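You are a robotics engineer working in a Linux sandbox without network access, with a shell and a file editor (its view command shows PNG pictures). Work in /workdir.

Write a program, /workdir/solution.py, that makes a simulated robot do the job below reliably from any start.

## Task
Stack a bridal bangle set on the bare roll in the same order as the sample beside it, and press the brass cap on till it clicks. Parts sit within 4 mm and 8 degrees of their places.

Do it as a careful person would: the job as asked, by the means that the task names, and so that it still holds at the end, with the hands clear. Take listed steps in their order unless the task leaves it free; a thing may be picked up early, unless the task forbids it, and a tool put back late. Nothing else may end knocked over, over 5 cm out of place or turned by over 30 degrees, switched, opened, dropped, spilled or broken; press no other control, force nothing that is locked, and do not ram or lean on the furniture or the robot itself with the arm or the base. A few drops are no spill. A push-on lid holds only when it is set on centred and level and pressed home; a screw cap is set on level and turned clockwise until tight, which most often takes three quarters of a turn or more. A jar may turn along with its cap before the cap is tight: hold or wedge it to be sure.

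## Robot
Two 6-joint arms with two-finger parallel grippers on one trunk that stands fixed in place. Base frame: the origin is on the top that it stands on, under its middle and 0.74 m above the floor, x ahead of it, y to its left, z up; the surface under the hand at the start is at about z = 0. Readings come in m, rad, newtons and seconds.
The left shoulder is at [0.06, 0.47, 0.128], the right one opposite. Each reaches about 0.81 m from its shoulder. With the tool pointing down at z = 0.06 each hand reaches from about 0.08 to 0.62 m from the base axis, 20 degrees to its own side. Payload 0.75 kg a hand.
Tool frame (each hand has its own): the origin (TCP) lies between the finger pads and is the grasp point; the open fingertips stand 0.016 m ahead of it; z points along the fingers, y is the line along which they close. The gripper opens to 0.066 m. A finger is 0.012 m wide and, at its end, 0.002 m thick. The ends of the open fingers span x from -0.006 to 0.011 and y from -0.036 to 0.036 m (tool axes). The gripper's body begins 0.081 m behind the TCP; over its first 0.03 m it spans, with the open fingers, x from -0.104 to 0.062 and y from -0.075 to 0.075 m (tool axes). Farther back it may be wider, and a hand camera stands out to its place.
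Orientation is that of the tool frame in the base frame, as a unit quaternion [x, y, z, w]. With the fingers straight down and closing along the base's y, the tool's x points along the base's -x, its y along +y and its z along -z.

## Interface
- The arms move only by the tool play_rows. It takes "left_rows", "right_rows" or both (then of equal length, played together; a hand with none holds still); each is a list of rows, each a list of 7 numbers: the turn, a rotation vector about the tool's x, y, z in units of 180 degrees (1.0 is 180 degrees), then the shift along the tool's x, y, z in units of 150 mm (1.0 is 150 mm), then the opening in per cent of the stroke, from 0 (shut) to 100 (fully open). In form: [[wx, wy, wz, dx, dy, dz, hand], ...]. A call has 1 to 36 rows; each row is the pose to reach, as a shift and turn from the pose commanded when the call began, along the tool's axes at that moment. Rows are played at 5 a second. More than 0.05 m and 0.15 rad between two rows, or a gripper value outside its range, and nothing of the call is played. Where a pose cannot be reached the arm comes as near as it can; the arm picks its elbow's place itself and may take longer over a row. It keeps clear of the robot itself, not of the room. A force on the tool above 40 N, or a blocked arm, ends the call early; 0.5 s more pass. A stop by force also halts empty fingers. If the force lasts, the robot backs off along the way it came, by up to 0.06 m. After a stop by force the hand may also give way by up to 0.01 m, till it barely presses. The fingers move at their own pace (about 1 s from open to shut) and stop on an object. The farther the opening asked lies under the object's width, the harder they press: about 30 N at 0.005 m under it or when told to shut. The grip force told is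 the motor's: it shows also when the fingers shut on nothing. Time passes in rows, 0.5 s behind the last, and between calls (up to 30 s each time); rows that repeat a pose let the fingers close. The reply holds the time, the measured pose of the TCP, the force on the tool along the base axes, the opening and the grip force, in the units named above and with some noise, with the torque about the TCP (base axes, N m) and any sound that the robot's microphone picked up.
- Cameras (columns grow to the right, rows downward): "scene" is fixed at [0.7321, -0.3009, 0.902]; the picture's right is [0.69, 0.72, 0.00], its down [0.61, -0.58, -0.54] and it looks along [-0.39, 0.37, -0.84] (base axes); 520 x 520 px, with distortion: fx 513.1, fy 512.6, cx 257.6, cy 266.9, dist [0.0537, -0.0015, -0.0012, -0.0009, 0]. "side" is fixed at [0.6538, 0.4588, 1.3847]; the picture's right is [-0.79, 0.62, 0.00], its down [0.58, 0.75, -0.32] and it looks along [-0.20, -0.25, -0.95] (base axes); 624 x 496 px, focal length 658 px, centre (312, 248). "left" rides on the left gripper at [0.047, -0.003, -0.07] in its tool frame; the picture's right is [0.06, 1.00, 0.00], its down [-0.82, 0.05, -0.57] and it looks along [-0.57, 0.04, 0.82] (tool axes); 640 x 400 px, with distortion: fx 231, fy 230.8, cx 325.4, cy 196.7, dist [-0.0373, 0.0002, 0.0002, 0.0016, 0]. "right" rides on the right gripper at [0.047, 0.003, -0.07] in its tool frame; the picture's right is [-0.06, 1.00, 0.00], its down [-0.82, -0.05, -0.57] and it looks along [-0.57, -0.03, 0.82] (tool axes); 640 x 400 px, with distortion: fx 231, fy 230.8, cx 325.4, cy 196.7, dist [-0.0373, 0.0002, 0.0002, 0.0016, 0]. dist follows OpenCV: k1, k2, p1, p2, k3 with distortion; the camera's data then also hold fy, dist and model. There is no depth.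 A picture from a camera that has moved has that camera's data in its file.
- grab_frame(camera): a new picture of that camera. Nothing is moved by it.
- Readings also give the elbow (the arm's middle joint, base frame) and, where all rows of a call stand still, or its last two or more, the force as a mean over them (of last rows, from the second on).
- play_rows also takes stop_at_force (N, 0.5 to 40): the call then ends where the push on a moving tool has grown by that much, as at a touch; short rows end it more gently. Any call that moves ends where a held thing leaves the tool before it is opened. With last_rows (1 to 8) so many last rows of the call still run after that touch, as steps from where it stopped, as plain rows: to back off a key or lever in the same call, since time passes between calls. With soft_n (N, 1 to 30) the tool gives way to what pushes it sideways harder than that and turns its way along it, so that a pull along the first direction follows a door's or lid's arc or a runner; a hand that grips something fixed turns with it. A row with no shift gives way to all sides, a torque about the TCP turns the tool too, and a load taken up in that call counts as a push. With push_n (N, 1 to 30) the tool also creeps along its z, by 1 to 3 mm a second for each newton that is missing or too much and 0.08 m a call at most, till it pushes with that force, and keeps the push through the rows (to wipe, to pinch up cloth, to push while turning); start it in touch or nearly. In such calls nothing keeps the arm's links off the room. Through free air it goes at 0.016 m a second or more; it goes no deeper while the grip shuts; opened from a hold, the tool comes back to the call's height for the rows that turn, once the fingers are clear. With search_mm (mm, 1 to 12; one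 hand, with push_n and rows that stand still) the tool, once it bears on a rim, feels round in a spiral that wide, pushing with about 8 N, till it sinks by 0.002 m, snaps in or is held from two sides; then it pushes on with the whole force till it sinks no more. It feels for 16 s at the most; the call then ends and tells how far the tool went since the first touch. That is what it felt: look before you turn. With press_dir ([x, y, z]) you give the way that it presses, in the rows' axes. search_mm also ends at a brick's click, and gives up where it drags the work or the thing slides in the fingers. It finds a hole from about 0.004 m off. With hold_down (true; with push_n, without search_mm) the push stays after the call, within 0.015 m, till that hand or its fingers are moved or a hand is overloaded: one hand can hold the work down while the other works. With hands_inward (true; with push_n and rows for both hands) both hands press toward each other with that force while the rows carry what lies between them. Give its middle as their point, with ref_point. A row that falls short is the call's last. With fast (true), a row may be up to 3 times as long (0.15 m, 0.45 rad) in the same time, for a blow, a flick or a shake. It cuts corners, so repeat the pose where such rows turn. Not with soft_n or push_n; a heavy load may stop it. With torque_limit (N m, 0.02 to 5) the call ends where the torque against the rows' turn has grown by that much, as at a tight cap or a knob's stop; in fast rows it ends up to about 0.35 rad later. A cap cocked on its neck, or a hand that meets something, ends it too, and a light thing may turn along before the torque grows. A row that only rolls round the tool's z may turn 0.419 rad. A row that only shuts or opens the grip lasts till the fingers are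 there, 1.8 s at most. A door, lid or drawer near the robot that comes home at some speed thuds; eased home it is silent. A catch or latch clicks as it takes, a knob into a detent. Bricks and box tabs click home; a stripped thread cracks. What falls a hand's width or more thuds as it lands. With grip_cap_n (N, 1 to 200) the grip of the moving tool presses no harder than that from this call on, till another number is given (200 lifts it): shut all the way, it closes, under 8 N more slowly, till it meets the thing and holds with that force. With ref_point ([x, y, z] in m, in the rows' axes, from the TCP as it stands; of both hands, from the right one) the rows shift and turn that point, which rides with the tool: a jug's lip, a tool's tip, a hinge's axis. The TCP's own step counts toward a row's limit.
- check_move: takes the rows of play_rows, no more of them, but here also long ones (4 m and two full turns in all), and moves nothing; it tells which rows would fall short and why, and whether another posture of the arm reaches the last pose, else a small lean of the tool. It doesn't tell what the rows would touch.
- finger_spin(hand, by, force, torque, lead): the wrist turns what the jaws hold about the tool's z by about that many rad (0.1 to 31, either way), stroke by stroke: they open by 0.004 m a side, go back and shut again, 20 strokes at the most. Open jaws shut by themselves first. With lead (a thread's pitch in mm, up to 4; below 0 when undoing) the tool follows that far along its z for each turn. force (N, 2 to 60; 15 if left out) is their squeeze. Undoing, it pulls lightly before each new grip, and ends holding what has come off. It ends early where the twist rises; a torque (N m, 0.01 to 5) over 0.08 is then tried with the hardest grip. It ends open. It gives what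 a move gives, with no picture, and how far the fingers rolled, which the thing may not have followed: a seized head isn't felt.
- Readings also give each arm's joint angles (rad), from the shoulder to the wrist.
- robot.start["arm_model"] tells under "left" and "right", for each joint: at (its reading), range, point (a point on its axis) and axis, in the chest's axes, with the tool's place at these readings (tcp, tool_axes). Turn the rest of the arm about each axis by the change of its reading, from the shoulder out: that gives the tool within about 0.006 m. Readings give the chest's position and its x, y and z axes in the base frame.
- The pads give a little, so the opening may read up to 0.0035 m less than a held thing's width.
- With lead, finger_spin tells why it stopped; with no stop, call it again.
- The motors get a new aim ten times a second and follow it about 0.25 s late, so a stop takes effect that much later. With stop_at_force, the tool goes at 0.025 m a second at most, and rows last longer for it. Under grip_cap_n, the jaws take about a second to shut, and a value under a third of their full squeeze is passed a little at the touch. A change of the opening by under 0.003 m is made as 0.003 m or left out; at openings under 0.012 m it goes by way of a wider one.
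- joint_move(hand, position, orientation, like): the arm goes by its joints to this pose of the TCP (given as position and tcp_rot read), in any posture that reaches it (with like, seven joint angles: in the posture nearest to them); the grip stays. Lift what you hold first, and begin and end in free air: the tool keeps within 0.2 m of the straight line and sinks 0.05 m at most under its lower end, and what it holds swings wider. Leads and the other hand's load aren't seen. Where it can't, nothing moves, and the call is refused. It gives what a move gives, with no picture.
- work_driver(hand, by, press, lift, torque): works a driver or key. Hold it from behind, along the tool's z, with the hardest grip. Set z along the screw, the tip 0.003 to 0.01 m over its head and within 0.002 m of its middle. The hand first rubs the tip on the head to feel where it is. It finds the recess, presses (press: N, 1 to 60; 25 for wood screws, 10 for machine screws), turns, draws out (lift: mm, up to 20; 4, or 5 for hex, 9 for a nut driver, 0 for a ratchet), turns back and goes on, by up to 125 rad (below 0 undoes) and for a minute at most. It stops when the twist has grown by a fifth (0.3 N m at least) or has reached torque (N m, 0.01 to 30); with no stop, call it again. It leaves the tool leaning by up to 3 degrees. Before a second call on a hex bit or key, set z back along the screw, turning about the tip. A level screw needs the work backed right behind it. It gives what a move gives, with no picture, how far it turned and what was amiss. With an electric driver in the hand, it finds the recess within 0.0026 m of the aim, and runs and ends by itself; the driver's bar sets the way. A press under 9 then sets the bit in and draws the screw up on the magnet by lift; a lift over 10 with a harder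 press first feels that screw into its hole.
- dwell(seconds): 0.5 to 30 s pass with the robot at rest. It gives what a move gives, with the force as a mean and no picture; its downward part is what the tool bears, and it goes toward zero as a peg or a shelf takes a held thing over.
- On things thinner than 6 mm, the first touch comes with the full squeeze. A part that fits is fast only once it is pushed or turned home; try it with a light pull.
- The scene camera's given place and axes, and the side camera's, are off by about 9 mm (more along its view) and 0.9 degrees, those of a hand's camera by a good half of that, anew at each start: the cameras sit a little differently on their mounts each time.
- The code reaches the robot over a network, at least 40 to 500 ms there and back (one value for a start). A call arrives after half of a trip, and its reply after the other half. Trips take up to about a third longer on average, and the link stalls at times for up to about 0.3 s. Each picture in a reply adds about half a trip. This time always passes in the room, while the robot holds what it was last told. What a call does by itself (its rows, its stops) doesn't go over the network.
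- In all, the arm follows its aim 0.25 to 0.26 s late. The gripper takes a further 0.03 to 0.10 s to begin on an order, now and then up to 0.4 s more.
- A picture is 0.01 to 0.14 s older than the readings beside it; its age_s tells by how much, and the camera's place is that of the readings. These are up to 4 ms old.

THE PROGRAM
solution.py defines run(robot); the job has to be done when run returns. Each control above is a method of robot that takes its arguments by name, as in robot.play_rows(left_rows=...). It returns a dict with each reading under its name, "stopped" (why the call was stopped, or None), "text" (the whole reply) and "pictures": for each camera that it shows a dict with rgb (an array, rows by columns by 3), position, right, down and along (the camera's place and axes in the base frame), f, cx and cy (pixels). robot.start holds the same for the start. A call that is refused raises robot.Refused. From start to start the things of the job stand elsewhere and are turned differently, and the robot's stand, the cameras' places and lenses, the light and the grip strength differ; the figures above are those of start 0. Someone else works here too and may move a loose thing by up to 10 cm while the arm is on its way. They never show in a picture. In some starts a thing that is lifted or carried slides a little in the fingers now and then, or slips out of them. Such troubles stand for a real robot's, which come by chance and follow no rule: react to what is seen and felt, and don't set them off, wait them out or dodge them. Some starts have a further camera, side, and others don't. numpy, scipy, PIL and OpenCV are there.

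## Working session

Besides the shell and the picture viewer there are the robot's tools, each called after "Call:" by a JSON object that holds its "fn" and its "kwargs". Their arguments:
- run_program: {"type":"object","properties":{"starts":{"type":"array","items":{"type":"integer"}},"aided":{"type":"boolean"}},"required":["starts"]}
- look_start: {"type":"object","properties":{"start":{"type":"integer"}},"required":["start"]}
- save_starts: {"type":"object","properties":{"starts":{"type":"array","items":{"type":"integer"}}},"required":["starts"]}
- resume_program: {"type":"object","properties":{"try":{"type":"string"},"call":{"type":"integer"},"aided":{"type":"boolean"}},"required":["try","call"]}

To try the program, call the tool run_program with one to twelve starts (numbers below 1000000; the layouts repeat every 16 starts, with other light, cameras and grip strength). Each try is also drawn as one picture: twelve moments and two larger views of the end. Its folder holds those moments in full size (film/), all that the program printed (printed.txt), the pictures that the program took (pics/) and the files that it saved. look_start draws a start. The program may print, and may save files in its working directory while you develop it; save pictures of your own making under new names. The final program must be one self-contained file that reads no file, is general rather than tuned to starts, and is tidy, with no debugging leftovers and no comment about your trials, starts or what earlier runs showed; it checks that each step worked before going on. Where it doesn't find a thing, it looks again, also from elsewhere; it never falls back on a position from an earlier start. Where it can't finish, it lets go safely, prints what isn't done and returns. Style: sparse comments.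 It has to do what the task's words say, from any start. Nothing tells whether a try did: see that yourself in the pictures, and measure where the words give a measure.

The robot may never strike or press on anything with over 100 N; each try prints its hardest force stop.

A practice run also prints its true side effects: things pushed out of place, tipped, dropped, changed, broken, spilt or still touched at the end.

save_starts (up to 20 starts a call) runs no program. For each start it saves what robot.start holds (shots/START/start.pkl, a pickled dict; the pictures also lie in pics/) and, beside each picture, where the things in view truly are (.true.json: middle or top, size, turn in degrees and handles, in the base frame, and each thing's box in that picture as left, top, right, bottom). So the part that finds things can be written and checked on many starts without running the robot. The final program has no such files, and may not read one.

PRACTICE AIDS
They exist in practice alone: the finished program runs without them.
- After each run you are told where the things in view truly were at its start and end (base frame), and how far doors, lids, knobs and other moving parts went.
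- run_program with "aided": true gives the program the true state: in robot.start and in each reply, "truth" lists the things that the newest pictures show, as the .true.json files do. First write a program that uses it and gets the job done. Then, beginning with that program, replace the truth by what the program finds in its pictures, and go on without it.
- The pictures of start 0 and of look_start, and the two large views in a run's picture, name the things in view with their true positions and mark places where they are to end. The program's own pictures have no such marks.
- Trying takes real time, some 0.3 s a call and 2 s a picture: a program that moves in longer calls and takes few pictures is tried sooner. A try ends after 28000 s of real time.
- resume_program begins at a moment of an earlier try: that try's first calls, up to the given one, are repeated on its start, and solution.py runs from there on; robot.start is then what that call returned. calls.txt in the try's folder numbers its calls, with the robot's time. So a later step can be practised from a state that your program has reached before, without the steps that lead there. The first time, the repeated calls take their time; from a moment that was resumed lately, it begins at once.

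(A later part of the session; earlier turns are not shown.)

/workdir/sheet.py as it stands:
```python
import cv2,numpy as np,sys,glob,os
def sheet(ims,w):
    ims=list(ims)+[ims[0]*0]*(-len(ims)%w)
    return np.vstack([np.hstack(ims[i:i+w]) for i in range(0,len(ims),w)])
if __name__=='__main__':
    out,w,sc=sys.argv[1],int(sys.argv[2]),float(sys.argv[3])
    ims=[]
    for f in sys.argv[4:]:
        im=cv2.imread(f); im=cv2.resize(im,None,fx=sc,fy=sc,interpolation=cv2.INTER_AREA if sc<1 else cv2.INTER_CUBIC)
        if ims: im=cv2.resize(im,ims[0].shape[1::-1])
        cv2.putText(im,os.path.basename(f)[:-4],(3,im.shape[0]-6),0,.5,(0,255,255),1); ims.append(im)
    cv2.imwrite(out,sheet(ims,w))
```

```bash
cd /workdir && cat src/c_arm.py src/d_job.py
```

```text
# ---------------------------------------------------------------- arms

HAND_TO_TOOL = Rot.from_euler("y", np.pi / 2)

# Likely size of an arm's errors: joint zeros, flex under load, the arm's base, the hand on the wrist.
ERROR_SPREAD = np.r_[0.012, 0.012, 0.012, 0.03, 0.03, 0.05, 0, 0.001, 0.002, 0, 0.008, 0,
                     0.005, 0.005, 0.004, 0.008, 0.008, 0, [0.0008] * 3, [0.007] * 3]

# How far each joint trails its aim (rad): by its load, by friction, by friction under load, and per N m of push.
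SAG = np.array([0, 3.2, 2.0, 0, 4.0, 0]) * 1e-3
FRICTION = np.array([3.0, 6.5, 7.3, 3.0, 4.0, 3.0]) * 1e-3
LOADED_FRICTION = np.array([0, 1.7, 0, 0, 0, 0]) * 1e-3
COMPLIANCE = np.array([3.0, 3.1, 2.5, 8.0, 8.0, 8.0]) * 1e-3

# Balls (x, y, z, radius) that enclose the open hand, in tool axes.
HAND_BALLS = np.array(
    [(x, s * y, z, r) for s in (-1, 1) for x, y, z, r in
     [(0.005, 0.034, 0.011, 0.006), (0.003, 0.037, -0.004, 0.012), (0.004, 0.049, -0.038, 0.024),
      (0.004, 0.052, -0.068, 0.024), (0.012, 0.058, -0.096, 0.018), (-0.014, 0.058, -0.096, 0.018),
      (0.015, 0.02, -0.098, 0.018), (-0.018, 0.02, -0.098, 0.018)]]
    + [(-0.082, 0, -0.108, 0.031), (-0.045, 0, -0.11, 0.025), (0.049, 0, -0.082, 0.018),
       (0, 0, -0.135, 0.04), (0, 0, -0.17, 0.036), (0, 0, -0.2, 0.04)])


class Arm:
    """One arm, moved in true poses: its learnt errors and its joints' lag are made up for."""

    def __init__(self, robot, side):
        self.robot, self.side = robot, side
        model = robot.start["arm_model"][side]
        shoulder, elbow, wrist = np.array(model["point"])[[1, 3, 5]]
        self.shoulder = shoulder + robot.start["chest position"]
        self.links = norm(elbow - shoulder), norm(wrist - elbow), norm(model["tcp"] - wrist)
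        self.outside = np.sign(self.shoulder[1])
        self.errors = np.zeros(len(ERROR_SPREAD))
        self.lag_trim = np.zeros((2, 6))
        self.grip = 100.0
        self.hold = self.cloth = None
        self.heard = ""
        self.note(robot.start)
        self.aim = self.reading
        self.told_mount = inv(self.reading) @ camera_pose(self.picture())
        self.mount = self.told_mount

    def note(self, reply):
        self.reply = reply
        self.reading = frame(Rot.from_quat(reply[self.side + "_tcp_rot"]).as_matrix(), reply[self.side + "_position"])
        self.opening = reply[self.side + "_opening"]
        self.push = reply[self.side + "_wrist_force"][2]
        self.heard += str(reply.get("heard") or "")

    @property
    def heard_click(self):
        return "snap" in self.heard or "click" in self.heard

    @property
    def pose(self):
        return self.true_pose(self.angles(self.reading))

    def wrist(self, pose):
        return pose[..., :3, 3] - pose[..., :3, 2] * self.links[2]

    def angles(self, pose):
        upper, fore, _ = self.links
        line = self.wrist(pose) - self.shoulder
        span = norm(line, axis=-1)
        first, second = (np.arccos(np.clip((a * a + span * span - b * b) / (2 * a * span), -1, 1))
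                         for a, b in ((upper, fore), (fore, upper)))
        waist, rise = bearing(line), np.arcsin(line[..., 2] / span)
        forearm = Rot.from_euler("ZY", np.stack([waist, second - rise], -1))
        wrist = (forearm.inv() * Rot.from_matrix(pose[..., :3, :3]) * HAND_TO_TOOL.inv()).as_euler("XYX")
        return np.concatenate([np.stack([waist, -rise - first, first + second], -1), wrist], -1)

    def elbow(self, q):
        return self.shoulder + Rot.from_euler("ZY", q[..., :2]).apply([self.links[0], 0, 0])

    def forward(self, q):
        forearm = Rot.from_euler("ZY", np.stack([q[..., 0], q[..., 1] + q[..., 2]], -1))
        tool = forearm * Rot.from_euler("XYX", q[..., 3:]) * HAND_TO_TOOL
        return frame(tool.as_matrix(),
                     self.elbow(q) + forearm.apply([self.links[1], 0, 0]) + tool.apply([0, 0, self.links[2]]))

    @staticmethod
    def load(q):
        """Roughly the torque (N m) that each joint needs against gravity."""
        slope = q[..., 1] + q[..., 2]
        load = np.zeros(q.shape)
        load[..., 4] = -0.13 - 0.66 * (np.cos(slope) * np.cos(q[..., 4])
                                       - np.sin(slope) * np.sin(q[..., 4]) * np.cos(q[..., 3]))
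        load[..., 2] = load[..., 4] - 3.53 * np.cos(slope)
        load[..., 1] = load[..., 2] - 6.2 * np.cos(q[..., 1])
        return load

    def true_pose(self, q, errors=None):
        e = (self.errors if errors is None else errors) * ERROR_SPREAD
        base = twist(e[12:18])
        base[:3, 3] += self.shoulder - base[:3, :3] @ self.shoulder
        return base @ self.forward(q + e[:6] + e[6:12] * self.load(q)) @ twist(e[18:])

    def angles_for(self, pose):
        """The joint readings at which the tool truly has this pose."""
        reading = pose
        for _ in range(4):
            q = self.angles(reading)
            reading = self.forward(q) @ inv(self.true_pose(q)) @ pose
        return self.angles(reading)

    def lag(self, q, way):
        load = self.load(q)
        trim = self.lag_trim[0] * (1 - way) / 2 + self.lag_trim[1] * (1 + way) / 2
        return SAG * load + way * (FRICTION + LOADED_FRICTION * abs(load)) + trim

    def freedom(self, q):
        """How far (rad) the joints are from the end of their comfortable range, or the elbow from the bench's edge."""
        low, high = np.array([-2.0, -2.6, 0.36, -1.5, 0.3, -2.5]), np.array([2.0, -0.1, 2.5, 1.5, 2.1, 2.5])
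        tip = Rot.from_euler("ZY", q[..., :2] - [0, 0.2]).apply([self.links[0], 0, 0])
        room = np.minimum(0.075 - tip[..., 1] * self.outside, 0.18 + tip[..., 0])
        return np.minimum(np.minimum(q - low, high - q).min(-1), 10 * room)

    def clearance(self, poses, obstacles):
        """For each pose, the gap between the hand or forearm and upright cylinders (x, y, radius, top)."""
        own = HAND_BALLS
        if self.hold:
            own = np.vstack([own, np.c_[circle(self.hold.centre, self.hold.axis, 0.024, n=12), [0.008] * 12]])
        hand = own[:, :3] @ poses[:, :3, :3].transpose(0, 2, 1) + poses[:, None, :3, 3]
        wrist, elbow = self.wrist(poses)[:, None], self.elbow(self.angles(poses))[:, None]
        balls = np.concatenate([hand, wrist + (elbow - wrist) * np.linspace(0.15, 1, 7)[:, None]], 1)[:, :, None]
        radii = np.r_[own[:, 3], [0.04] * 7][:, None]
        side, above = apart(balls[..., :2], obstacles[:, :2]) - obstacles[:, 2], balls[..., 2] - obstacles[:, 3]
        gaps = np.hypot(np.maximum(side, 0), np.maximum(above, 0)) + np.minimum(np.maximum(side, above), 0)
        return (gaps - radii).min((1, 2))

    def line(self, start, end, step=0.025):
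        """Poses from start to end, with the wrist on a straight line, slowing toward the end."""
        turn = turn_between(start, end)
        length = max(norm(end[:3, 3] - start[:3, 3]), 0.27 * norm(turn), 1e-6)
        left, pace = [0.0], 0.003
        while left[-1] < length:
            left.append(left[-1] + min(pace, step))
            pace *= 2
        share = 1 - np.array(left[::-1])[:, None] / left[-1]
        rotations = start[:3, :3] @ Rot.from_rotvec(share * turn).as_matrix()
        wrists = self.wrist(start) + share * (self.wrist(end) - self.wrist(start))
        return frame(rotations, wrists + rotations[:, :, 2] * self.links[2])

    def anchor(self):
        """Give the motors a known aim at which the arm stays where it is."""
        q = self.angles(self.reading)
        aim = self.forward(q + self.lag(q, np.zeros(6)))
        try:
            self.note(self.robot.joint_move(hand=self.side, position=aim[:3, 3].tolist(),
                                            orientation=Rot.from_matrix(aim[:3, :3]).as_quat().tolist(),
                                            like=list(self.reply[self.side + "_joint angles"])))
            self.aim = aim
        except self.robot.Refused:
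            self.aim = self.reading

    def play(self, aims, **options):
        rows, last = [], self.aim
        for aim in aims:
            turn, shift = turn_between(last, aim), (aim[:3, 3] - last[:3, 3]) @ last[:3, :3]
            parts = int(max(norm(shift) / 0.045, norm(turn) / 0.135)) + 1
            rows += [last @ twist(np.r_[shift, turn] * (i + 1) / parts) for i in range(parts)]
            last = aim
        while rows:
            count = min(len(rows), 36)
            count = next((i for i in range(count) if norm(turn_between(self.aim, rows[i])) > 2.0), count)
            batch, rows = rows[:count], rows[count:]
            table = [np.r_[turn_between(self.aim, row) / np.pi, (inv(self.aim) @ row)[:3, 3] / 0.15, self.grip].tolist()
                     for row in batch]
            self.note(self.robot.play_rows(**{self.side + "_rows": table}, **options))
            self.aim = batch[-1]
            stopped = self.reply["stopped"]
            if stopped:
                self.anchor()
                if self.hold and "left the tool" in stopped:
                    name = NAMES[self.hold.kind]
                    self.let_go()
                    raise Trouble(f"the {name} slipped out of the fingers")
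                raise Trouble(f"the {self.side} arm {stopped}")

    def move(self, *poses, step=0.025):
        legs = [self.line(a, b, step)[1:] for a, b in zip((self.pose, *poses), poses)]
        path = np.vstack([self.angles(self.reading), self.angles_for(np.concatenate(legs))])
        change = np.diff(path, axis=0)
        way = np.sign(np.vstack([change[:1], change])) * np.clip(np.ptp(path, axis=0) / 0.001, 0, 1)
        aims = self.forward(path + self.lag(path, way))
        self.play([*aims, aims[-1]])
        error = path[-1] - self.angles(self.reading)
        for j in np.flatnonzero((abs(way[-1]) == 1) & (abs(error) < 0.012)):
            trim = self.lag_trim[int(way[-1, j] > 0)]
            trim[j] = np.clip(trim[j] + 0.35 * error[j], -0.02, 0.02)
        if norm((self.pose - poses[-1])[:3, 3]) > 0.008:
            self.anchor()

    def approach(self, goal, run_up, tolerance):
        """Come in to a pose; after a miss, draw back and come in again, since the joints stick."""
        allowance = np.zeros(3)
        for _ in range(4):
            self.move(shifted(goal, run_up + allowance), shifted(goal, allowance))
            miss = (goal - self.pose)[:3, 3]
            if abs(miss).max() < tolerance:
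                return
            allowance += np.clip(miss / 2, -0.001, 0.001)
            tolerance *= 1.3
        raise Trouble(f"the {self.side} hand did not get to its place")

    def press(self, pose, force):
        """Aim past a pose by as much as the joints give under a push straight down."""
        q = self.angles_for(pose)
        way = np.clip((q - self.angles_for(shifted(pose, 0.005 * UP))) / 0.001, -1, 1)
        levers = (self.forward(q + 1e-5 * np.eye(6)) - self.forward(q))[:, 2, 3] / 1e-5
        aim = self.forward(q + self.lag(q, way) - COMPLIANCE * levers * force)
        self.play([*self.line(self.aim, aim, 0.002), aim])

    def set_grip(self, percent):
        self.grip = float(percent)
        self.play([self.aim] * 3)

    def let_go(self):
        self.hold = None
        self.set_grip(100)

    def picture(self):
        return self.robot.grab_frame(camera=self.side)["pictures"][self.side]

    def look(self):
        picture = self.picture()
        angles = self.angles(camera_pose(picture) @ inv(self.told_mount))
        tool = self.true_pose(angles)
        view = View(picture, tool @ self.mount)
        view.arm, view.angles, view.tool = self, angles, tool
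        view.hide_fingers(tool, self.opening)
        cloth = view.balance(self.cloth)
        if self.cloth is None:
            self.cloth = cloth
        return view


class Hold:
    """How a part sits between an arm's fingers: its centre and axis in tool axes."""

    def __init__(self, arm, kind, lean):
        self.arm, self.kind, self.lean = arm, kind, lean
        self.axis = UP @ pointing(0, lean)
        corner, x = FINGER_EDGES[1, 0], 0.005 + 0.003 * lean
        self.width = 2 * (KNOB_RADIUS if kind == "cap" else RIM)
        depth = KNOB / 2 - 0.0012 if kind == "cap" else HEIGHT[kind] / 2 - 0.0008
        self.centre = np.array([x, 0, corner[2] - (depth - (corner[0] - x) * np.sin(lean)) / np.cos(lean)])
        if kind == "cap":
            self.centre -= self.axis * (HEIGHT[kind] + KNOB) / 2

    @property
    def firm(self):
        return -0.004 < self.arm.opening - self.width < 0.002

    def place(self, tool):
        return apply(tool, self.centre), tool[:3, :3] @ self.axis

    def tool(self, yaw, centre, axis=UP):
        """The tool's pose that puts the part at a place."""
        rotation = pointing(yaw, self.lean)
        rotation = swing(rotation @ self.axis, axis) @ rotation
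        return frame(rotation, centre - rotation @ self.centre)


# ---------------------------------------------------------------- the bench

SAFE_HEIGHT = 0.22
MAST = (0.0, 0.0, 0.05, 1.0)
FLAT = 100.0
BOARD = (0.0, 0.0, FLAT, BOARD_TOP)

# Viewpoints over an arm's half of the bench: x, y toward its own side, turn outward from the arm's line, lean.
VIEWPOINTS = [(0.30, 0.22, 0.2, 0.0), (0.24, 0.12, 1.0, -0.1), (0.30, 0.04, 0.1, 0.1), (0.42, 0.08, 0.8, 0.0),
              (0.38, 0.20, -0.8, 0.0), (0.46, 0.26, 0.4, -0.2), (0.47, 0.40, -1.3, 0.1), (0.42, 0.44, 0.1, -0.25),
              (0.32, 0.40, 0.5, 0.3)]
FURTHER_VIEWPOINTS = [(0.24, 0.26, 0.0, -0.3), (0.18, 0.16, 0.0, -0.3), (0.26, 0.02, 0.5, -0.2),
                      (0.38, 0.00, 0.0, -0.2), (0.52, 0.10, 0.3, -0.2), (0.38, 0.18, 0.6, -0.3),
                      (0.54, 0.30, 0.0, -0.3), (0.38, 0.36, 0.0, -0.3), (0.52, 0.46, 0.0, -0.3),
                      (0.32, 0.46, 0.0, -0.3)]


class Part:
    """A loose bangle or the cap, where it lies."""

    def __init__(self, centre):
        self.centre, self.axis = centre, UP
        self.votes = Counter()

    @property
    def kind(self):
        return self.votes.most_common(1)[0][0]

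    def settle(self, result):
        self.centre, self.axis = result.centre, result.axis if result.axis[2] < np.cos(0.07) else UP


def on_board(view, kind, centre):
    ray = centre - view.eye
    return view.eye + ray * (BOARD_TOP + HEIGHT[kind] / 2 - view.eye[2]) / ray[2]


class Bench:
    """The two arms and what they know of the things around them."""

    def __init__(self, robot):
        self.arms = [Arm(robot, side) for side in ("left", "right")]
        self.parts, self.sightings = [], []
        self.roll = self.sample = self.middle = None

    def obstacles(self, skip=()):
        found = [MAST]
        for arm in self.arms:
            # A wall may stand not far beyond the shoulder or the outermost part.
            edge = max([abs(arm.shoulder[1]) + 0.02]
                       + [part.centre[1] * arm.outside for part in self.parts if part.votes.total() > 1])
            found += [(*arm.shoulder[:2], 0.1, 0.1), (0.3, (edge + 0.1 + FLAT) * arm.outside, FLAT, 1.0)]
        if self.sample is not None:
            found += [(*self.sample[:2], 0.034, 0.165), (*self.sample[:2], 0.072, 0.045)]
        if self.roll is not None and "roll" not in skip:
            found += [(*self.roll[:2], 0.033, ROLL_TOP + PEG), (*self.roll[:2], FOOT_RADIUS, FOOT_TOP)]
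        found += [(*part.centre[:2], RIM, part.centre[2] + (0.018 if part.kind == "cap" else 0.008))
                  for part in self.parts if part not in skip]
        return np.array(found)

    @staticmethod
    def raised(arm, pose, height):
        """The pose lifted to a height, leaning outward and drawn in as far as the reach demands."""
        pose = shifted(pose, UP * max(height - pose[2, 3], 0))
        out = heading(bearing(pose[:3, 3] - arm.shoulder))
        tip = Rot.from_rotvec(np.cross(out, UP) * 0.03).as_matrix()
        for _ in range(30):
            q = arm.angles_for(pose)
            if q[2] > 0.42 and q[4] < 2.05:
                break
            pose = frame(tip @ pose[:3, :3], pose[:3, 3] - out * 0.003)
        return pose

    def travel(self, arm, goal, skip=()):
        """Go to a pose by the first route that is clear; a part is carried low while it can be."""
        start, obstacles = arm.pose, np.vstack([self.obstacles(skip), BOARD])
        ends = np.array([start, goal])
        end_gaps = arm.clearance(ends, obstacles)
        routes = [[goal]]
        if arm.hold and apart(start[:3, 3], goal[:3, 3]) > 0.11 and goal[2, 3] > start[2, 3]:
            beside = shifted(goal, 0.1 * heading(bearing(start[:3, 3] - goal[:3, 3])) + 0.02 * UP)
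            routes.insert(0, [shifted(beside, (0.075 - beside[2, 3]) * UP), beside, goal])
        for height in (0.1, 0.19, SAFE_HEIGHT):
            up, over = self.raised(arm, start, height), self.raised(arm, goal, height)
            routes += [[over, goal], [up, goal], [up, over, goal]]

        def margin(route):
            poses = np.concatenate([arm.line(a, b, 0.012) for a, b in zip([start] + route, route)])
            needed = (end_gaps + 0.15 * norm(poses[:, None, :3, 3] - ends[:, :3, 3], axis=2)).min(1)
            gaps = arm.clearance(poses, obstacles) - np.minimum(needed - 0.003, 0.025)
            return min(gaps.min(), 0) + 0.1 * min(arm.freedom(arm.angles_for(poses)).min() + 0.15, 0)

        arm.move(*max(routes, key=margin))

    def park(self, arm):
        rest = frame(pointing(0, 0), arm.shoulder + [0.28, 0, 0.13])
        if norm(arm.pose[:3, 3] - rest[:3, 3]) > 0.04:
            self.travel(arm, rest)

    def fly(self, arm, goal, skip=()):
        for other in self.arms:
            if other is not arm:
                self.park(other)
        self.travel(arm, goal, skip)

    def viewpoint(self, arm, x, y, turn, lean):
        place = np.array([x, y * arm.outside, SAFE_HEIGHT + 0.015])
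        yaw = bearing(place - arm.shoulder)
        place[:2] = (arm.shoulder + np.clip(apart(place, arm.shoulder), 0.25, 0.62) * heading(yaw))[:2]
        return self.raised(arm, frame(pointing(yaw + turn * arm.outside, lean), place), 0)

    def locate_fingers(self, arm):
        for viewpoint in VIEWPOINTS[::-1]:
            self.fly(arm, self.viewpoint(arm, *viewpoint))
            shots = []
            for percent in (80, 100):
                arm.set_grip(percent)
                shots.append((arm.picture(), arm.opening))
            mount = locate_camera(shots, arm.told_mount)
            if mount is not None:
                arm.mount = mount
                return
        raise Trouble(f"the {arm.side} camera does not show its fingers")

    def register(self, view):
        """Enter a view's parts as sightings to calibrate with."""
        tolerance = 0.04 if sum(s[0] is view.arm for s in self.sightings) < 15 else 0.02
        for kind, result in find_parts(view, (1.0, 0.92, 1.08)):
            ray = result.centre - view.eye
            place = on_board(view, kind, result.centre)
            part = min(self.parts, key=lambda p: apart(p.centre, place), default=None)
            if part is None or norm(np.cross(part.centre - view.eye, unit(ray))) > tolerance:
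                part = Part(place)
                self.parts.append(part)
            part.votes[kind] += 1
            self.sightings.append((view.arm, view.angles, part, apply(inv(view.pose), result.centre)))
        self.calibrate()

    def calibrate(self):
        """Solve for the arms' errors and the parts' places together."""
        if not self.sightings:
            return
        parts = list(dict.fromkeys(s[2] for s in self.sightings))
        centres = np.array([p.centre for p in parts])
        heights = np.array([BOARD_TOP + HEIGHT[p.kind] / 2 for p in parts])
        size, groups = len(ERROR_SPREAD), []
        for i, arm in enumerate(self.arms):
            rows = [(q, parts.index(part), local) for who, q, part, local in self.sightings if who is arm]
            if rows:
                groups.append((arm, slice(i * size, (i + 1) * size), *map(np.array, zip(*rows))))

        def soft(r):
            return r / (1 + (r / 2) ** 2) ** 0.3

        def misfit(x):
            places = centres + x[2 * size:].reshape(-1, 3) * 0.005
            out = [x[:2 * size], soft((places[:, 2] - heights) / 0.0007)]
            for arm, own, q, index, local in groups:
                cameras = arm.true_pose(q, x[own]) @ arm.mount
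                expected = np.einsum("ni,nij->nj", places[index] - cameras[:, :3, 3], cameras[:, :3, :3])
                distance = norm(local, axis=1)
                out.append(soft((unit(expected) - unit(local)) / (0.0012 + 0.0003 / distance[:, None])).ravel())
                out.append(soft((norm(expected, axis=1) - distance) / (0.0005 + 0.06 * distance ** 2)))
            return np.concatenate(out)

        x = np.concatenate([arm.errors for arm in self.arms] + [np.zeros(centres.size)])
        x = least_squares(misfit, x, method="lm", max_nfev=8 * len(x), ftol=1e-4).x
        for arm, own, *_ in groups:
            arm.errors = x[own]
        for part, centre in zip(parts, centres + x[2 * size:].reshape(-1, 3) * 0.005):
            part.centre = centre

    def refresh(self, view):
        """Bring the list of loose parts up to date with a view."""
        seen, new = [], []
        for kind, result in find_parts(view):
            # From afar, the board's height tells a part's distance better than its size does.
            trust = 1 / (1 + (norm(result.centre - view.eye) / 0.2) ** 4)
            place = trust * result.centre + (1 - trust) * on_board(view, kind, result.centre)
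            part = min(self.parts, key=lambda p: apart(p.centre, place), default=None)
            if part is None or part in seen or apart(part.centre, place) > 0.015:
                part = Part(place)
                new.append(part)
                print("new", kind, place, round(result.quality, 2), round(trust, 2), versus(place))  # DEV
            if trust > 0.7 and result.quality > 0.8:
                part.settle(result)
            part.votes[kind] += 1
            seen.append(part)
        self.parts = [p for p in self.parts if p in seen or all(apart(p.centre, n.centre) > 0.03 for n in new)] + new
        self.drop_phantoms()

    def forget(self, part):
        self.parts = [other for other in self.parts if other is not part]

    def drop_phantoms(self):
        self.parts = [p for p in self.parts if min(apart(p.centre, top) for top in (self.roll, self.sample)) > 0.05]

    def survey(self, arms, viewpoints, enter):
        """Look from several viewpoints, enter the parts seen, and find the two stands."""
        views = []
        for arm, viewpoint in product(arms, viewpoints):
            pose = self.viewpoint(arm, *viewpoint)
            if arm.clearance(pose[None], self.obstacles())[0] > 0.02:
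                self.fly(arm, pose)
                views.append(arm.look())
                if arm.hold:
                    views[-1].hide_part(arm.hold.kind, *arm.hold.place(views[-1].tool))
                enter(views[-1])
        for view in views:
            view.pose = view.arm.true_pose(view.angles) @ view.arm.mount
        if views:
            self.locate_stands(views)

    def look_around(self, arm, spot):
        x, y = spot[0], spot[1] * arm.outside
        self.survey([arm], [(x + 0.03, y + 0.06, -0.4, -0.2), (x + 0.03, y - 0.06, 0.6, -0.2), (x - 0.05, y, 0.1, -0.2)],
                    self.refresh)

    def locate_stands(self, views):
        """Tell the bare roll from the sample by the colours of their sides."""
        found = {}
        for top in find_stands(views, np.mean([view.eye for view in views], 0), 0.45)[:4]:
            walls = [wall_colours(v, top, UP) for v in views if 0.08 < apart(v.eye, top) < 0.35]
            walls = np.vstack(walls + [np.zeros((1, 3))])
            walls = walls[~np.isnan(walls[:, 0])]
            bare = colour_cost(walls, BEIGE) < 9
            banded = ~bare & (norm(walls[:, 1:], axis=1) > 0.5)
            print("stand", top, bare.mean(), banded.mean())  # DEV
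            if bare.mean() > 0.6:
                found.setdefault("roll", top)
            elif banded.mean() > 0.25:
                nearer = self.middle is not None and apart(top, self.roll) < apart(top, self.sample)
                found.setdefault("roll" if nearer else "sample", top)
        self.roll, self.sample = found.get("roll", self.roll), found.get("sample", self.sample)

    def explore(self):
        for arm in self.arms:
            arm.anchor()
        for arm in self.arms[::-1]:
            self.locate_fingers(arm)
        for viewpoints in (VIEWPOINTS, FURTHER_VIEWPOINTS):
            self.survey(self.arms, viewpoints, self.register)
            if self.roll is not None and self.sample is not None and self.parts:
                self.middle = np.median([part.centre for part in self.parts], 0)
                self.drop_phantoms()
                for p in self.parts: print(dict(p.votes), p.centre, versus(p.centre))  # DEV
                return
        raise Trouble("the roll, the sample and the bangles were not all found")

    def side_views(self, top, arms):
        """Pictures of a stand's side from one clear place after another, the easiest first."""
        options = []
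        for (rank, arm), yaw in product(enumerate(arms), np.arange(24) * np.pi / 12):
            pose = frame(pointing(yaw, 0.5), np.r_[top[:2], 0.135] - 0.095 * heading(yaw))
            q = arm.angles_for(pose)
            if arm.freedom(q) > 0 and arm.clearance(pose[None], self.obstacles())[0] > 0.02:
                options.append((rank + abs(q[3]) + abs(q[5]) - min(arm.freedom(q), 0.4) * 3, yaw, arm, pose))
        used = []
        for _, yaw, arm, pose in sorted(options, key=lambda option: option[0]):
            if len(used) < 5 and all(np.cos(yaw - other) < 0.9 for other in used):
                used.append(yaw)
                self.fly(arm, pose)
                yield arm.look()
```

```bash
cd /workdir && cat src/e_work.py src/f_run.py src/z_dev.py
```

```text
# ---------------------------------------------------------------- the job

IMPOSSIBLE = 100
ATTEMPTS = 7

# Seen past a held part, the roll looks this much farther off than it is.
PARALLAX = 0.0009


class Job(Bench):
    def __init__(self, robot):
        super().__init__(robot)
        self.order, self.stacked, self.clicked = [], [], False
        self.tried = []

    def stack_top(self):
        return FOOT_TOP + sum(HEIGHT[kind] for kind in self.stacked)

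    def depth(self, hold):
        """Where a part is let go, from the roll's top: on its seat, or as low as the palm allows."""
        if hold.kind == "cap":
            return HEIGHT["cap"] / 2
        lean = np.arccos(-hold.axis[2])
        room = (hold.centre[2] + 0.067) / np.cos(lean) - max(PEG + 0.005 * np.tan(lean), 0.022 * np.tan(lean))
        return max(self.stack_top() + HEIGHT[hold.kind] / 2 + 0.0015 - ROLL_TOP, -room)

    # ---- planning

    def best_yaw(self, hold, centre, axis, heights, skip, shunned=()):
        """The cost of the handiest way to turn the tool about a part at a place, and that turn."""
        arm = hold.arm
        yaws = bearing(centre - arm.shoulder) + np.arange(-8, 9) * 0.2
        poses = np.array([shifted(pose, UP * z) for pose in (hold.tool(yaw, centre, axis) for yaw in yaws)
                          for z in heights])
        q = arm.angles_for(poses)
        freedom, gap = arm.freedom(q), arm.clearance(poses, self.obstacles(skip))
        cost = (0.3 * abs(q[:, 3]) + 0.1 * abs(q[:, 5]) + 2 * np.maximum(0.3 - freedom, 0)
                + 40 * np.maximum(0.02 - gap, 0) + IMPOSSIBLE * ((freedom < 0) | (gap < 0.002)))
        cost = cost.reshape(len(yaws), -1).max(1) + sum(0.3 * (np.cos(yaws - yaw) > 0.95) for yaw in shunned)
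        return min(zip(cost, yaws))

    def yaw_at_roll(self, hold):
        return self.best_yaw(hold, self.roll, UP, (self.depth(hold), 0.03), ["roll"])

    def plan(self, part):
        """The cost, hold and turn with which an arm best takes a part and brings it onto the roll."""
        options = [(np.inf, None, None)]
        for arm, lean in product(self.arms, np.arange(0.08, 0.9, 0.08)):
            if apart(part.centre, arm.shoulder) < 0.76:
                hold = Hold(arm, part.kind, lean)
                taking, yaw = self.best_yaw(hold, part.centre, part.axis, (0, 0.05), [part], self.tried)
                # Seen from straight above, a part hardly shows how it is tilted.
                viewing = max(lean - 0.24, 4 * (0.24 - lean))
                options.append((taking * (1 + (taking > IMPOSSIBLE)) + self.yaw_at_roll(hold)[0] + viewing, hold, yaw))
        return min(options, key=lambda option: option[0])

    # ---- looking

    def read_sample(self):
        readings = []
        for _ in range(2):
            for view in self.side_views(self.sample, self.arms):
                result = fit_stand(view, stand_outline(ROLL_TOP, capped=True), self.sample)
                order, misfit = read_stack(wall_colours(view, result.centre, UP), capped=True)
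                print("sample", view.arm.side, result.centre, round(result.quality, 2), "".join(k[:2] for k in order), round(misfit, 2))  # DEV
                if result.quality > 0.45 and misfit < 6:
                    self.sample = result.centre
                    if order in readings:
                        return order
                    readings.append(order)
            self.survey(self.arms, VIEWPOINTS, self.refresh)
        raise Trouble("the sample's order could not be read")

    def read_roll(self):
        """See what is on the roll; anything but the expected has to be read twice."""
        readings = [self.stacked]
        for _ in range(2):
            for view in self.side_views(self.roll, sorted(self.arms, key=lambda arm: arm is not self.arm)):
                if not self.sight_roll(view):
                    break
                order, misfit = read_stack(wall_colours(view, self.roll, UP), self.clicked)
                print("stack", "".join(k[:2] for k in order), round(misfit, 2), "" if order == self.stacked else "UNEXPECTED")  # DEV
                if misfit < 6.5 and order == self.order[:len(order)]:
                    if order in readings:
                        return order
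                    readings.append(order)
            self.look_around(self.arm, self.roll)
        raise Trouble("what is on the roll does not match the sample")

    def sight_roll(self, view):
        result = fit_stand(view, stand_outline(self.stack_top(), self.clicked), self.roll)
        print("roll", (result.centre - self.roll) * 1e3, result.centre, round(result.quality, 2), round(result.seen, 2))  # DEV
        if result.quality > 0.55:
            self.roll = result.centre
        return result.quality > 0.55

    def sight_part(self, view, part):
        kind = part.kind
        result = fit_part(view, kind, part.centre, part.axis)
        print("sight", kind, (result.centre - part.centre) * 1e3, result.centre, result.axis, round(result.quality, 2), round(result.seen, 2))  # DEV
        if result.quality < 0.6:
            self.forget(part)
            raise Trouble(f"the {NAMES[kind]} is not where it was")
        part.settle(result)
        seen = kind if kind == "cap" else bangle_kind(view, result.centre, result.axis) or kind
        if seen != kind: print("UNEXPECTED kind", seen)  # DEV
        part.votes[seen] += 3
        if part.kind != kind:
            raise Trouble(f"the bangle is {seen}, not {kind}")

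    def sight_hold(self, threaded=False):
        """Measure how the held part sits, and return the view with that part masked."""
        hold, view = self.arm.hold, self.arm.look()
        if threaded:
            view.hide(circle(self.roll, UP, *ROLL_HEAD[1]))
        result = fit_part(view, hold.kind, *hold.place(view.tool))
        print("held", hold.kind, hold.arm.opening, (apply(inv(view.tool), result.centre) - hold.centre) * 1e3, np.degrees(np.cross(hold.axis, result.axis @ view.tool[:3, :3])), round(result.quality, 2), round(result.seen, 2))  # DEV
        if not hold.firm or result.quality < 0.5:
            raise Trouble(f"the {NAMES[hold.kind]} does not sit in the fingers")
        hold.centre, hold.axis = apply(inv(view.tool), result.centre), result.axis @ view.tool[:3, :3]
        view.hide_part(hold.kind, result.centre, result.axis)
        return view

    def find(self, kind):
        for viewpoints in ([], VIEWPOINTS, FURTHER_VIEWPOINTS):
            self.survey(self.arms, viewpoints, self.refresh)
            known = [part for part in self.parts if part.kind == kind]
            if known:
                return min(known, key=lambda part: self.plan(part)[0] + 10 * (part.votes[kind] < 2))
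        raise Trouble(f"no loose {NAMES[kind]} is to be seen")

    # ---- handling

    def pick(self, part):
        for height in (0.05, 0.022):
            cost, hold, yaw = self.plan(part)
            if cost > 2 * IMPOSSIBLE:
                self.forget(part)
                raise Trouble(f"the {NAMES[part.kind]} cannot be reached")
            print("plan", part.kind, part.centre, round(cost, 2), hold.arm.side, round(hold.lean, 2), round(yaw, 2))  # DEV
            arm = self.arm = hold.arm
            self.fly(arm, hold.tool(yaw, part.centre + height * part.axis, part.axis), [part])
            view = arm.look()
            if height == 0.05:
                self.refresh(view)
            else:
                self.tried.append(yaw)
            self.sight_part(view, part)
        if part.kind == "cap":
            arm.set_grip(50)
        goal = hold.tool(yaw, part.centre, part.axis)
        arm.approach(goal, 0.012 * part.axis, 0.0013)
        arm.set_grip(0)
        print("gripped", arm.opening, arm.reply[arm.side + "_finger_force"], (arm.pose - goal)[:3, 3] * 1e3, arm.push)  # DEV
        self.forget(part)
        if not hold.firm:
            raise Trouble(f"the fingers missed the {NAMES[part.kind]}")
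        arm.hold = hold
        arm.move(shifted(goal, 0.04 * UP))
        self.sight_hold()

    def centre_over_roll(self, heights):
        """Bring the held part over the roll, measuring both in the same pictures; return the turn and the target."""
        arm, hold = self.arm, self.arm.hold
        height = heights[0]
        for _ in range(7):
            cost, yaw = self.yaw_at_roll(hold)
            if cost > IMPOSSIBLE:
                raise Trouble(f"the {arm.side} arm cannot reach the roll with this hold")
            self.fly(arm, hold.tool(yaw, self.roll + height * UP))
            view = self.sight_hold()
            if not self.sight_roll(view):
                self.look_around(arm, self.roll)
                height = heights[0]
                continue
            centre, axis = hold.place(view.tool)
            if height == heights[1] and norm(centre - self.roll - height * UP) < 0.003 and axis[2] > np.cos(0.05):
                return yaw, self.roll - PARALLAX * heading(yaw)
            height = heights[1]
        raise Trouble(f"the {NAMES[hold.kind]} could not be centred over the roll")

    def thread(self):
        arm, hold = self.arm, self.arm.hold
        yaw, top = self.centre_over_roll((0.03, 0.012))
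        for _ in range(4):
            arm.move(hold.tool(yaw, top + 0.005 * UP), hold.tool(yaw, top - 0.006 * UP), step=0.005)
            centre, axis = hold.place(self.sight_hold(threaded=True).tool)
            print("entered", (centre - top) * 1e3, axis, arm.push)  # DEV
            level = axis[2] > np.cos(0.06)
            if level and apart(centre, top) < 0.004 and centre[2] < top[2] - 0.002:
                break
            print("AGAIN")  # DEV
            # The bangle rises on the side where it touches the roll's head.
            top = top - (0 if level else 0.0006) * heading(bearing(axis))
            arm.move(shifted(arm.pose, (top[2] + 0.008 - centre[2]) * UP), hold.tool(yaw, top + 0.016 * UP))
        else:
            raise Trouble(f"the {NAMES[hold.kind]} caught on the roll's head")
        arm.move(hold.tool(yaw, top + self.depth(hold) * UP), step=0.008)
        print("down", (hold.place(arm.pose)[0] - top - self.depth(hold) * UP) * 1e3, round(self.depth(hold), 4), arm.reply[arm.side + "_wrist_force"])  # DEV
        arm.let_go()
        self.stacked.append(hold.kind)
        arm.move(hold.tool(yaw, top + 0.03 * UP))

    def press_cap(self):
        arm, hold = self.arm, self.arm.hold
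        yaw, top = self.centre_over_roll((0.055, 0.022))
        seat = hold.tool(yaw, top + self.depth(hold) * UP)
        arm.approach(shifted(seat, (PEG + 0.001) * UP), 0.005 * UP, 0.001)
        arm.heard = ""
        with suppress(Trouble):
            for force in (0, 8, 14, 20, 25, 29, 33, 37):
                arm.press(seat, force)
                off = (arm.pose - seat)[:3, 3]
                print("press", force, off * 1e3, arm.reply[arm.side + "_wrist_force"], arm.heard)  # DEV
                if arm.heard_click or arm.push > 33 or norm(off[:2]) > 0.006 or (force > 10 and off[2] > 0.006):
                    break
        arm.press(seat, 0)
        self.clicked = arm.heard_click
        if not self.clicked:
            arm.move(shifted(seat, 0.02 * UP))
            raise Trouble("the cap did not click")
        arm.let_go()
        arm.move(shifted(seat, 0.045 * UP))

    def put_down(self):
        """Lay the held part on a free spot of the board, if possible within reach of both arms."""
        arm, hold = self.arm, self.arm.hold
        spots = self.middle + np.array(list(product(np.arange(-0.1, 0.081, 0.02), np.arange(-0.3, 0.301, 0.02), [0])))
        spots[:, 2] = BOARD_TOP + HEIGHT[hold.kind] / 2 + 0.002
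        things = self.obstacles()
        room = (apart(spots[:, None, :2], things[:, :2]) - things[:, 2]).min(1) - RIM
        stretch = np.max([apart(spots, each.shoulder) for each in self.arms], 0)
        for spot in spots[np.argsort(np.maximum(stretch, 0.6) - 10 * np.minimum(room, 0.025))]:
            cost, yaw = self.best_yaw(hold, spot, UP, (0, 0.05), [])
            if cost < IMPOSSIBLE:
                self.fly(arm, hold.tool(yaw, spot + 0.05 * UP))
                arm.move(hold.tool(yaw, spot), step=0.008)
                arm.let_go()
                return
        raise Trouble(f"there is no place to lay the {NAMES[hold.kind]} down")

    def rise(self, height):
        """Go straight up, and at least far enough to leave the roll if the fingers are round it."""
        arm, place = self.arm, self.arm.pose[:3, 3]
        around = self.roll is not None and apart(place, self.roll) < 0.04
        first = max(place[2] + 0.02, (ROLL_TOP + 0.045) * around)
        arm.move(*(self.raised(arm, arm.pose, z) for z in (first, max(first, height))))

    def free_hand(self):
        """Let go safely and rise; return the spot where the hand was."""
        arm = self.arm
        if arm.hold and arm.hold.firm:
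            with suppress(Trouble):
                self.rise(0)
                self.put_down()
        if arm.grip < 100:
            arm.let_go()
        spot = arm.pose[:3, 3]
        self.rise(SAFE_HEIGHT)
        return spot

    def add_next(self):
        """Put the next bangle, or at last the cap, on the roll, and check the outcome."""
        kind = (self.order + ["cap"])[len(self.stacked)]
        part = self.find(kind)
        try:
            self.pick(part)
            self.press_cap() if kind == "cap" else self.thread()
        except Trouble as trouble:
            print(f"Trying again: {trouble}.")
            self.look_around(self.arm, self.free_hand())
        self.stacked = self.read_roll()

    def work(self):
        self.explore()
        self.order = self.read_sample()
        attempts = Counter()
        while not self.clicked:
            level = len(self.stacked)
            attempts[level] += 1
            if attempts[level] > ATTEMPTS:
                raise Trouble("too many attempts failed")
            if attempts[level] == 1:
                self.tried = []
            self.add_next()
        if self.stacked != self.order:
            raise Trouble("the finished roll does not match the sample")

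    def undone(self):
        missing = [NAMES[kind] for kind in self.order[len(self.stacked):]] if self.order else ["all bangles"]
        return ", ".join(missing + ([] if self.clicked else [NAMES["cap"]]))


def run(robot):
    job = Job(robot)
    closing = [partial(job.park, arm) for arm in job.arms]
    try:
        job.work()
        print("Done: the bangles match the sample, and the cap clicked home.")
    except (Trouble, robot.Refused) as trouble:
        print(f"Not done: {trouble}. Still to go on the roll: {job.undone()}.")
        closing.insert(0, job.free_hand)
    for step in closing:
        try:
            step()
        except (Trouble, robot.Refused) as trouble:
            print(f"Could not clear the hands: {trouble}.")


import pickle as _pk, sys as _sys, time as _time, builtins as _b, traceback as _tb
np.set_printoptions(precision=4, suppress=True, linewidth=200)
_LOG = dict(views=[], calls=[], fits=[]); _TRUTH = []; _N = [0]; _LINES = []
def print(*a):
    _LINES.append(f"[c{len(_LOG['calls'])} p{_N[0] - 1}] " + ' '.join(map(str, a)))
def versus(c):
    if not _TRUTH: return ''
    t = min(_TRUTH, key=lambda t: norm(np.array(t['centre'])[:2] - c[:2]))
    return f"<{t['name']} err {np.round((c - t['centre']) * 1e3, 1)} tilt {t['tilt']}>"
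_CHAOS = 0
_RNG = []; _LEFT = [4]
def _chaos(r, k):
    if not _RNG: _RNG.append(np.random.default_rng(int(abs(r.start['pictures']['scene']['position'][0]) * 1e4) + int(_CHAOS * 1000)))
    key = next(x for x in k if x.endswith('_rows')); rows = k[key]
    arm = _sys._getframe(2).f_locals['self']
    if arm.hold and len(rows) > 3 and _sys._getframe(3).f_code.co_name == 'move':
        cap = arm.hold.kind == 'cap'
        if _LEFT[0] > -cap and _RNG[0].random() < _CHAOS * len(rows) * (5 if cap else 1):
            _LEFT[0] = -1 if cap else _LEFT[0] - 1
            i = int(_RNG[0].integers(1, len(rows)))
            out = r.play_rows(**{key: rows[:min(i, 33)] + [rows[i][:6] + [100], rows[i][:6] + [100], rows[i][:6] + [0]]})
            print('CHAOS', arm.hold.kind, i, len(rows), out[key[:-4] + 'position'])
            return dict(out, stopped='the held thing left the tool')
    return r.play_rows(**k)
class _Spy:
    def __init__(s, r): s.r = r; s.start = r.start; s.Refused = r.Refused; _TRUTH[:] = r.start.get('truth') or []
    def __getattr__(s, n):
        def f(**k):
            try: r = _chaos(s.r, k) if n == 'play_rows' and _CHAOS else getattr(s.r, n)(**k)
            except s.r.Refused as e:
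                print('REFUSED', n, e); raise
            if r.get('truth'): _TRUTH[:] = r['truth']
            if n == 'grab_frame':
                _N[0] += 1
            _LOG['calls'].append((n, k, {a: ({c: {x: y for x, y in p.items() if x != 'rgb'} for c, p in b.items()} if a == 'pictures' else b) for a, b in r.items()}))
            extra = [l for l in r.get('text', '').split('\n') if l and not l.startswith(('left_', 'right_', 'chest', 'clock', 'left joints', 'right joints'))]
            if n != 'grab_frame' and (extra or r.get('stopped')): print('NOTE', n, r.get('stopped'), extra)
            return r
        return f
_look = Arm.look
def _look2(s):
    v = _look(s); v.n = _N[0] - 1
    _LOG['views'].append(dict(n=v.n, side=s.side, pose=v.pose, mount=s.mount, opening=s.opening, cloth=s.cloth, tag=_sys._getframe(1).f_code.co_name, pic=_LOG['calls'][-1][2]['pictures'][s.side], truth=list(_TRUTH), call=len(_LOG['calls'])))
    return v
Arm.look = _look2
_fit = fit
def fit(view, outline, centre, axis=UP, **k):
    r = _fit(view, outline, centre, axis, **k); tag = _sys._getframe(1).f_code.co_name
    if tag != 'best_fit' and (tag != 'find_parts' or k.get('reach') == 3.0):
        _LOG['fits'].append(dict(n=view.n, tag=tag, what=(outline.func.__name__, outline.args), c0=centre, a0=axis, k=k, r=tuple(r), pose=view.pose, px=np.vstack([view.project(c[0]) for c in outline(view, r.centre, r.axis)]).astype(np.float32)))
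    return r
_best_fit = best_fit
def best_fit(view, outline, guesses, **k):
    r = _best_fit(view, outline, guesses, **k)
    _LOG['fits'].append(dict(n=view.n, tag=_sys._getframe(2).f_code.co_name, what=(outline.func.__name__, outline.args), c0=guesses[0][0], a0=guesses[0][1], k=k, r=tuple(r), pose=view.pose, px=np.vstack([view.project(c[0]) for c in outline(view, r.centre, r.axis)]).astype(np.float32)))
    return r
_move = Arm.move
def _move2(s, *p, **k):
    p0 = s.pose
    try: _move(s, *p, **k)
    finally: _LOG.setdefault('moves', []).append((_sys._getframe(1).f_code.co_name, s.side, len(_LOG['calls']), p0, p[-1], s.pose, s.angles_for(p[-1]) - s.angles_for(p0), s.angles_for(p[-1]) - s.angles(s.reading), s.lag_trim.copy()))
Arm.move = _move2
_run = run
def run(robot):
    t = _time.time(), _time.process_time()
    try: _run(_Spy(robot))
    except Exception: _b.print(_tb.format_exc()[-900:]); print(_tb.format_exc())
    finally:
        print('real %.0f cpu %.0f' % (_time.time() - t[0], _time.process_time() - t[1]))
        _pk.dump(_LOG, open('dev.pkl', 'wb')); open('dev.txt', 'w').write('\n'.join(_LINES) + '\n')
        _b.print('\n'.join(l[:160] for l in _LINES if any(w in l for w in ('Trying', 'one:', 'Could', 'UNEXP', 'REFUSED', 'real ', 'CHAOS'))))
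```

```bash
cd /workdir && ls runs | tail -20; grep -n "CHAOS cap" -A40 runs/013_start19/dev.txt | cut -c1-200 | head -70; cat dv.py
```

```text
011_start12
011_start13
011_start14
011_start15
011_start2
011_start3
011_start4
011_start8
011_start9
012_start10
012_start13
012_start2
012_start20
012_start26
013_start17
013_start19
013_start21
013_start23
013_start25
013_start28
254:[c390 p136] CHAOS cap 18 28 [0.3454, 0.1026, 0.2208]
255-[c391 p136] NOTE play_rows the held thing left the tool ['heard: thud']
256-[c393 p136] Trying again: the brass cap slipped out of the fingers.
257-[c396 p137] new cap [0.3622 0.0923 0.0163] 0.99 0.18 <brass roll cap err [-0.8 -1.7 -4.7] tilt 180>
258-[c400 p139] stand [0.3083 0.1182 0.1375] 0.10344827586206896 0.46551724137931033
259-[c403 p140] roll [1.1484 1.4267 0.9394] [0.3095 0.1197 0.1384] 0.79 1.0
260-[c403 p140] stack gorewhregrblblgrrewhrego 3.29 
261-[c403 p140] plan cap [0.6027 0.1697 0.0135] 0.18 left 0.4 -0.51
262-[c406 p141] sight cap [-2.9265 -0.0291 -0.5613] [0.5998 0.1697 0.0129] [0.0205 0.1236 0.9921] 0.31 0.74
263-[c406 p141] Trying again: the brass cap is not where it was.
264-[c416 p145] roll [ 0.1844  0.0313 -0.0362] [0.3096 0.1197 0.1384] 0.82 1.0
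265-[c416 p145] stack gorewhregrblblgrrewhrego 3.32 
266-[c416 p145] Trying again: the brass cap cannot be reached.
267-[c422 p147] stand [0.3099 0.1214 0.1375] 0.08695652173913043 0.7391304347826086
268-[c422 p147] stand [0.2409 0.2804 0.1375] 0.3620689655172414 0.12931034482758622
269-[c424 p148] roll [-0.5571 -1.7264  0.9661] [0.3094 0.1197 0.1385] 0.8 1.0
270-[c424 p148] stack gorewhregrblblgrrewhrego 3.34 
271-[c427 p149] new red [0.3145 0.1103 0.0172] 0.71 0.18 <beaded gold bangle err [   5.5   -6.7 -110.8] tilt 0>
272-[c427 p149] new cap [0.373  0.0884 0.0113] 0.82 0.07 <brass roll cap err [10.  -5.6 -9.7] tilt 180>
273-[c450 p160] new cap [0.3673 0.1042 0.015 ] 0.88 0.1 <brass roll cap err [ 4.3 10.2 -6. ] tilt 180>
274-[c462 p166] stand [0.3082 0.122  0.1375] 0.13644524236983843 0.59245960502693
275-[c462 p166] stand [0.2302 0.278  0.1375] 0.05970149253731343 0.6318407960199005
276-[c462 p166] Trying again: the brass cap cannot be reached.
277-[c468 p168] stand [0.3129 0.1215 0.1375] 0.11363636363636363 0.6818181818181818
278-[c468 p168] stand [0.2409 0.2805 0.1375] 0.29310344827586204 0.19827586206896552
279-[c470 p169] roll [-3.0789 -1.7782  0.9921] [0.3098 0.1198 0.1385] 0.78 1.0
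280-[c470 p169] stack gorewhregrblblgrrewhrego 3.24 
281-[c473 p170] new cap [0.3694 0.0912 0.0132] 0.71 0.1 <brass roll cap err [ 6.4 -2.8 -7.8] tilt 180>
282-[c508 p187] stand [0.3084 0.1225 0.1375] 0.1651705565529623 0.5691202872531418
283-[c508 p187] stand [0.2304 0.2785 0.1375] 0.06467661691542288 0.6268656716417911
284-[c508 p187] plan cap [0.3694 0.0912 0.0132] 1.72 right 0.72 2.07
285-[c511 p188] sight cap [-6.419   3.8896 14.2644] [0.363  0.095  0.0275] [-0.0009 -0.0004  1.    ] 0.99 1.0
286-[c511 p188] plan cap [0.363  0.095  0.0275] 1.43 right 0.64 1.88
287-[c513 p189] sight cap [-0.0752  0.3295  0.1229] [0.3629 0.0954 0.0276] [-0.0007 -0.0035  1.    ] 0.96 1.0
288-[c516 p189] gripped 0.0 25.5 [-1.1202 -0.2839 -1.1009] 2.4
289-[c516 p189] Trying again: the fingers missed the brass cap.
290-[c520 p190] new gold [0.3076 0.1289 0.0186] 0.73 0.15 <carved white bangle err [ -1.4   9.9 -90.4] tilt 0>
291-[c520 p190] new cap [0.3624 0.1016 0.0151] 0.87 0.14 <brass roll cap err [ 1.4  7.6 -5.9] tilt 180>
292-[c524 p192] stand [0.3084 0.1227 0.1375] 0.14603174603174604 0.5873015873015873
293-[c524 p192] stand [0.2364 0.2787 0.1375] 0.07303370786516854 0.5955056179775281
294-[c526 p193] roll [ 1.2585 -3.1601  0.9814] [0.3096 0.1195 0.1385] 0.77 1.0
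import pickle,glob,cv2,numpy as np,sys,importlib
from sheet import sheet
import sol
np.set_printoptions(precision=4,suppress=True,linewidth=190)
class Run:
    def __init__(s,name):
        s.dir=sorted(glob.glob(f'runs/{name}'))[-1]
        s.log=pickle.load(open(s.dir+'/dev.pkl','rb'))
        fs=sorted(glob.glob(s.dir+'/pics/*.png'),key=lambda f:int(f.split('/')[-1].split('_')[0]))
        s.files=[f for f in fs if '/000_' not in f]
        s.views={v['n']:v for v in s.log['views']}
    def rgb(s,n): return cv2.imread(s.files[n])[...,::-1].copy()
    def view(s,n):
        v=s.views[n]; pic=dict(v['pic'],rgb=s.rgb(n))
        w=sol.View(pic,v['pose']); w.n=n; w.tool=v['pose']@np.linalg.inv(v['mount']); w.hide_fingers(w.tool,v['opening']); w.cloth=w.balance(v['cloth']); w.rgb=pic['rgb']; w.meta=v
        return w
    def draw(s,n,scale=1,crop=None,fits=True):
        im=cv2.resize(s.rgb(n),None,fx=scale,fy=scale,interpolation=cv2.INTER_CUBIC)
        cols=[(0,255,0),(0,255,255),(255,255,0),(255,0,255),(0,0,255),(255,128,0)]
        if fits:
          for i,f in enumerate(f for f in s.log['fits'] if f['n']==n):
            for p in f['px']: cv2.circle(im,tuple(np.round(((p+.5)*scale-.5)).astype(int).tolist()),0 if scale<2 else 1,cols[i%6],-1)
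        if crop: x0,y0,x1,y1=[int(c*scale) for c in crop]; im=im[y0:y1,x0:x1].copy()
        cv2.putText(im,f"{s.dir[5:]} p{n} {s.views[n]['tag'] if n in s.views else ''}",(3,im.shape[0]-6),0,.45,(255,255,0),1)
        return im
def save(f,ims,w): cv2.imwrite(f,sheet(ims,w)[...,::-1])
if __name__=='__main__':
    # dv.py run cols scale crop|- n...
    r=Run(sys.argv[1]); crop=None if sys.argv[4]=='-' else list(map(int,sys.argv[4].split(',')))
    ns=[]
    for a in sys.argv[5:]:
        ns+=list(range(int(a.split('-')[0]),int(a.split('-')[-1])+1))
    save('v/o.png',[r.draw(n,float(sys.argv[3]),crop) for n in ns],int(sys.argv[2]))
```

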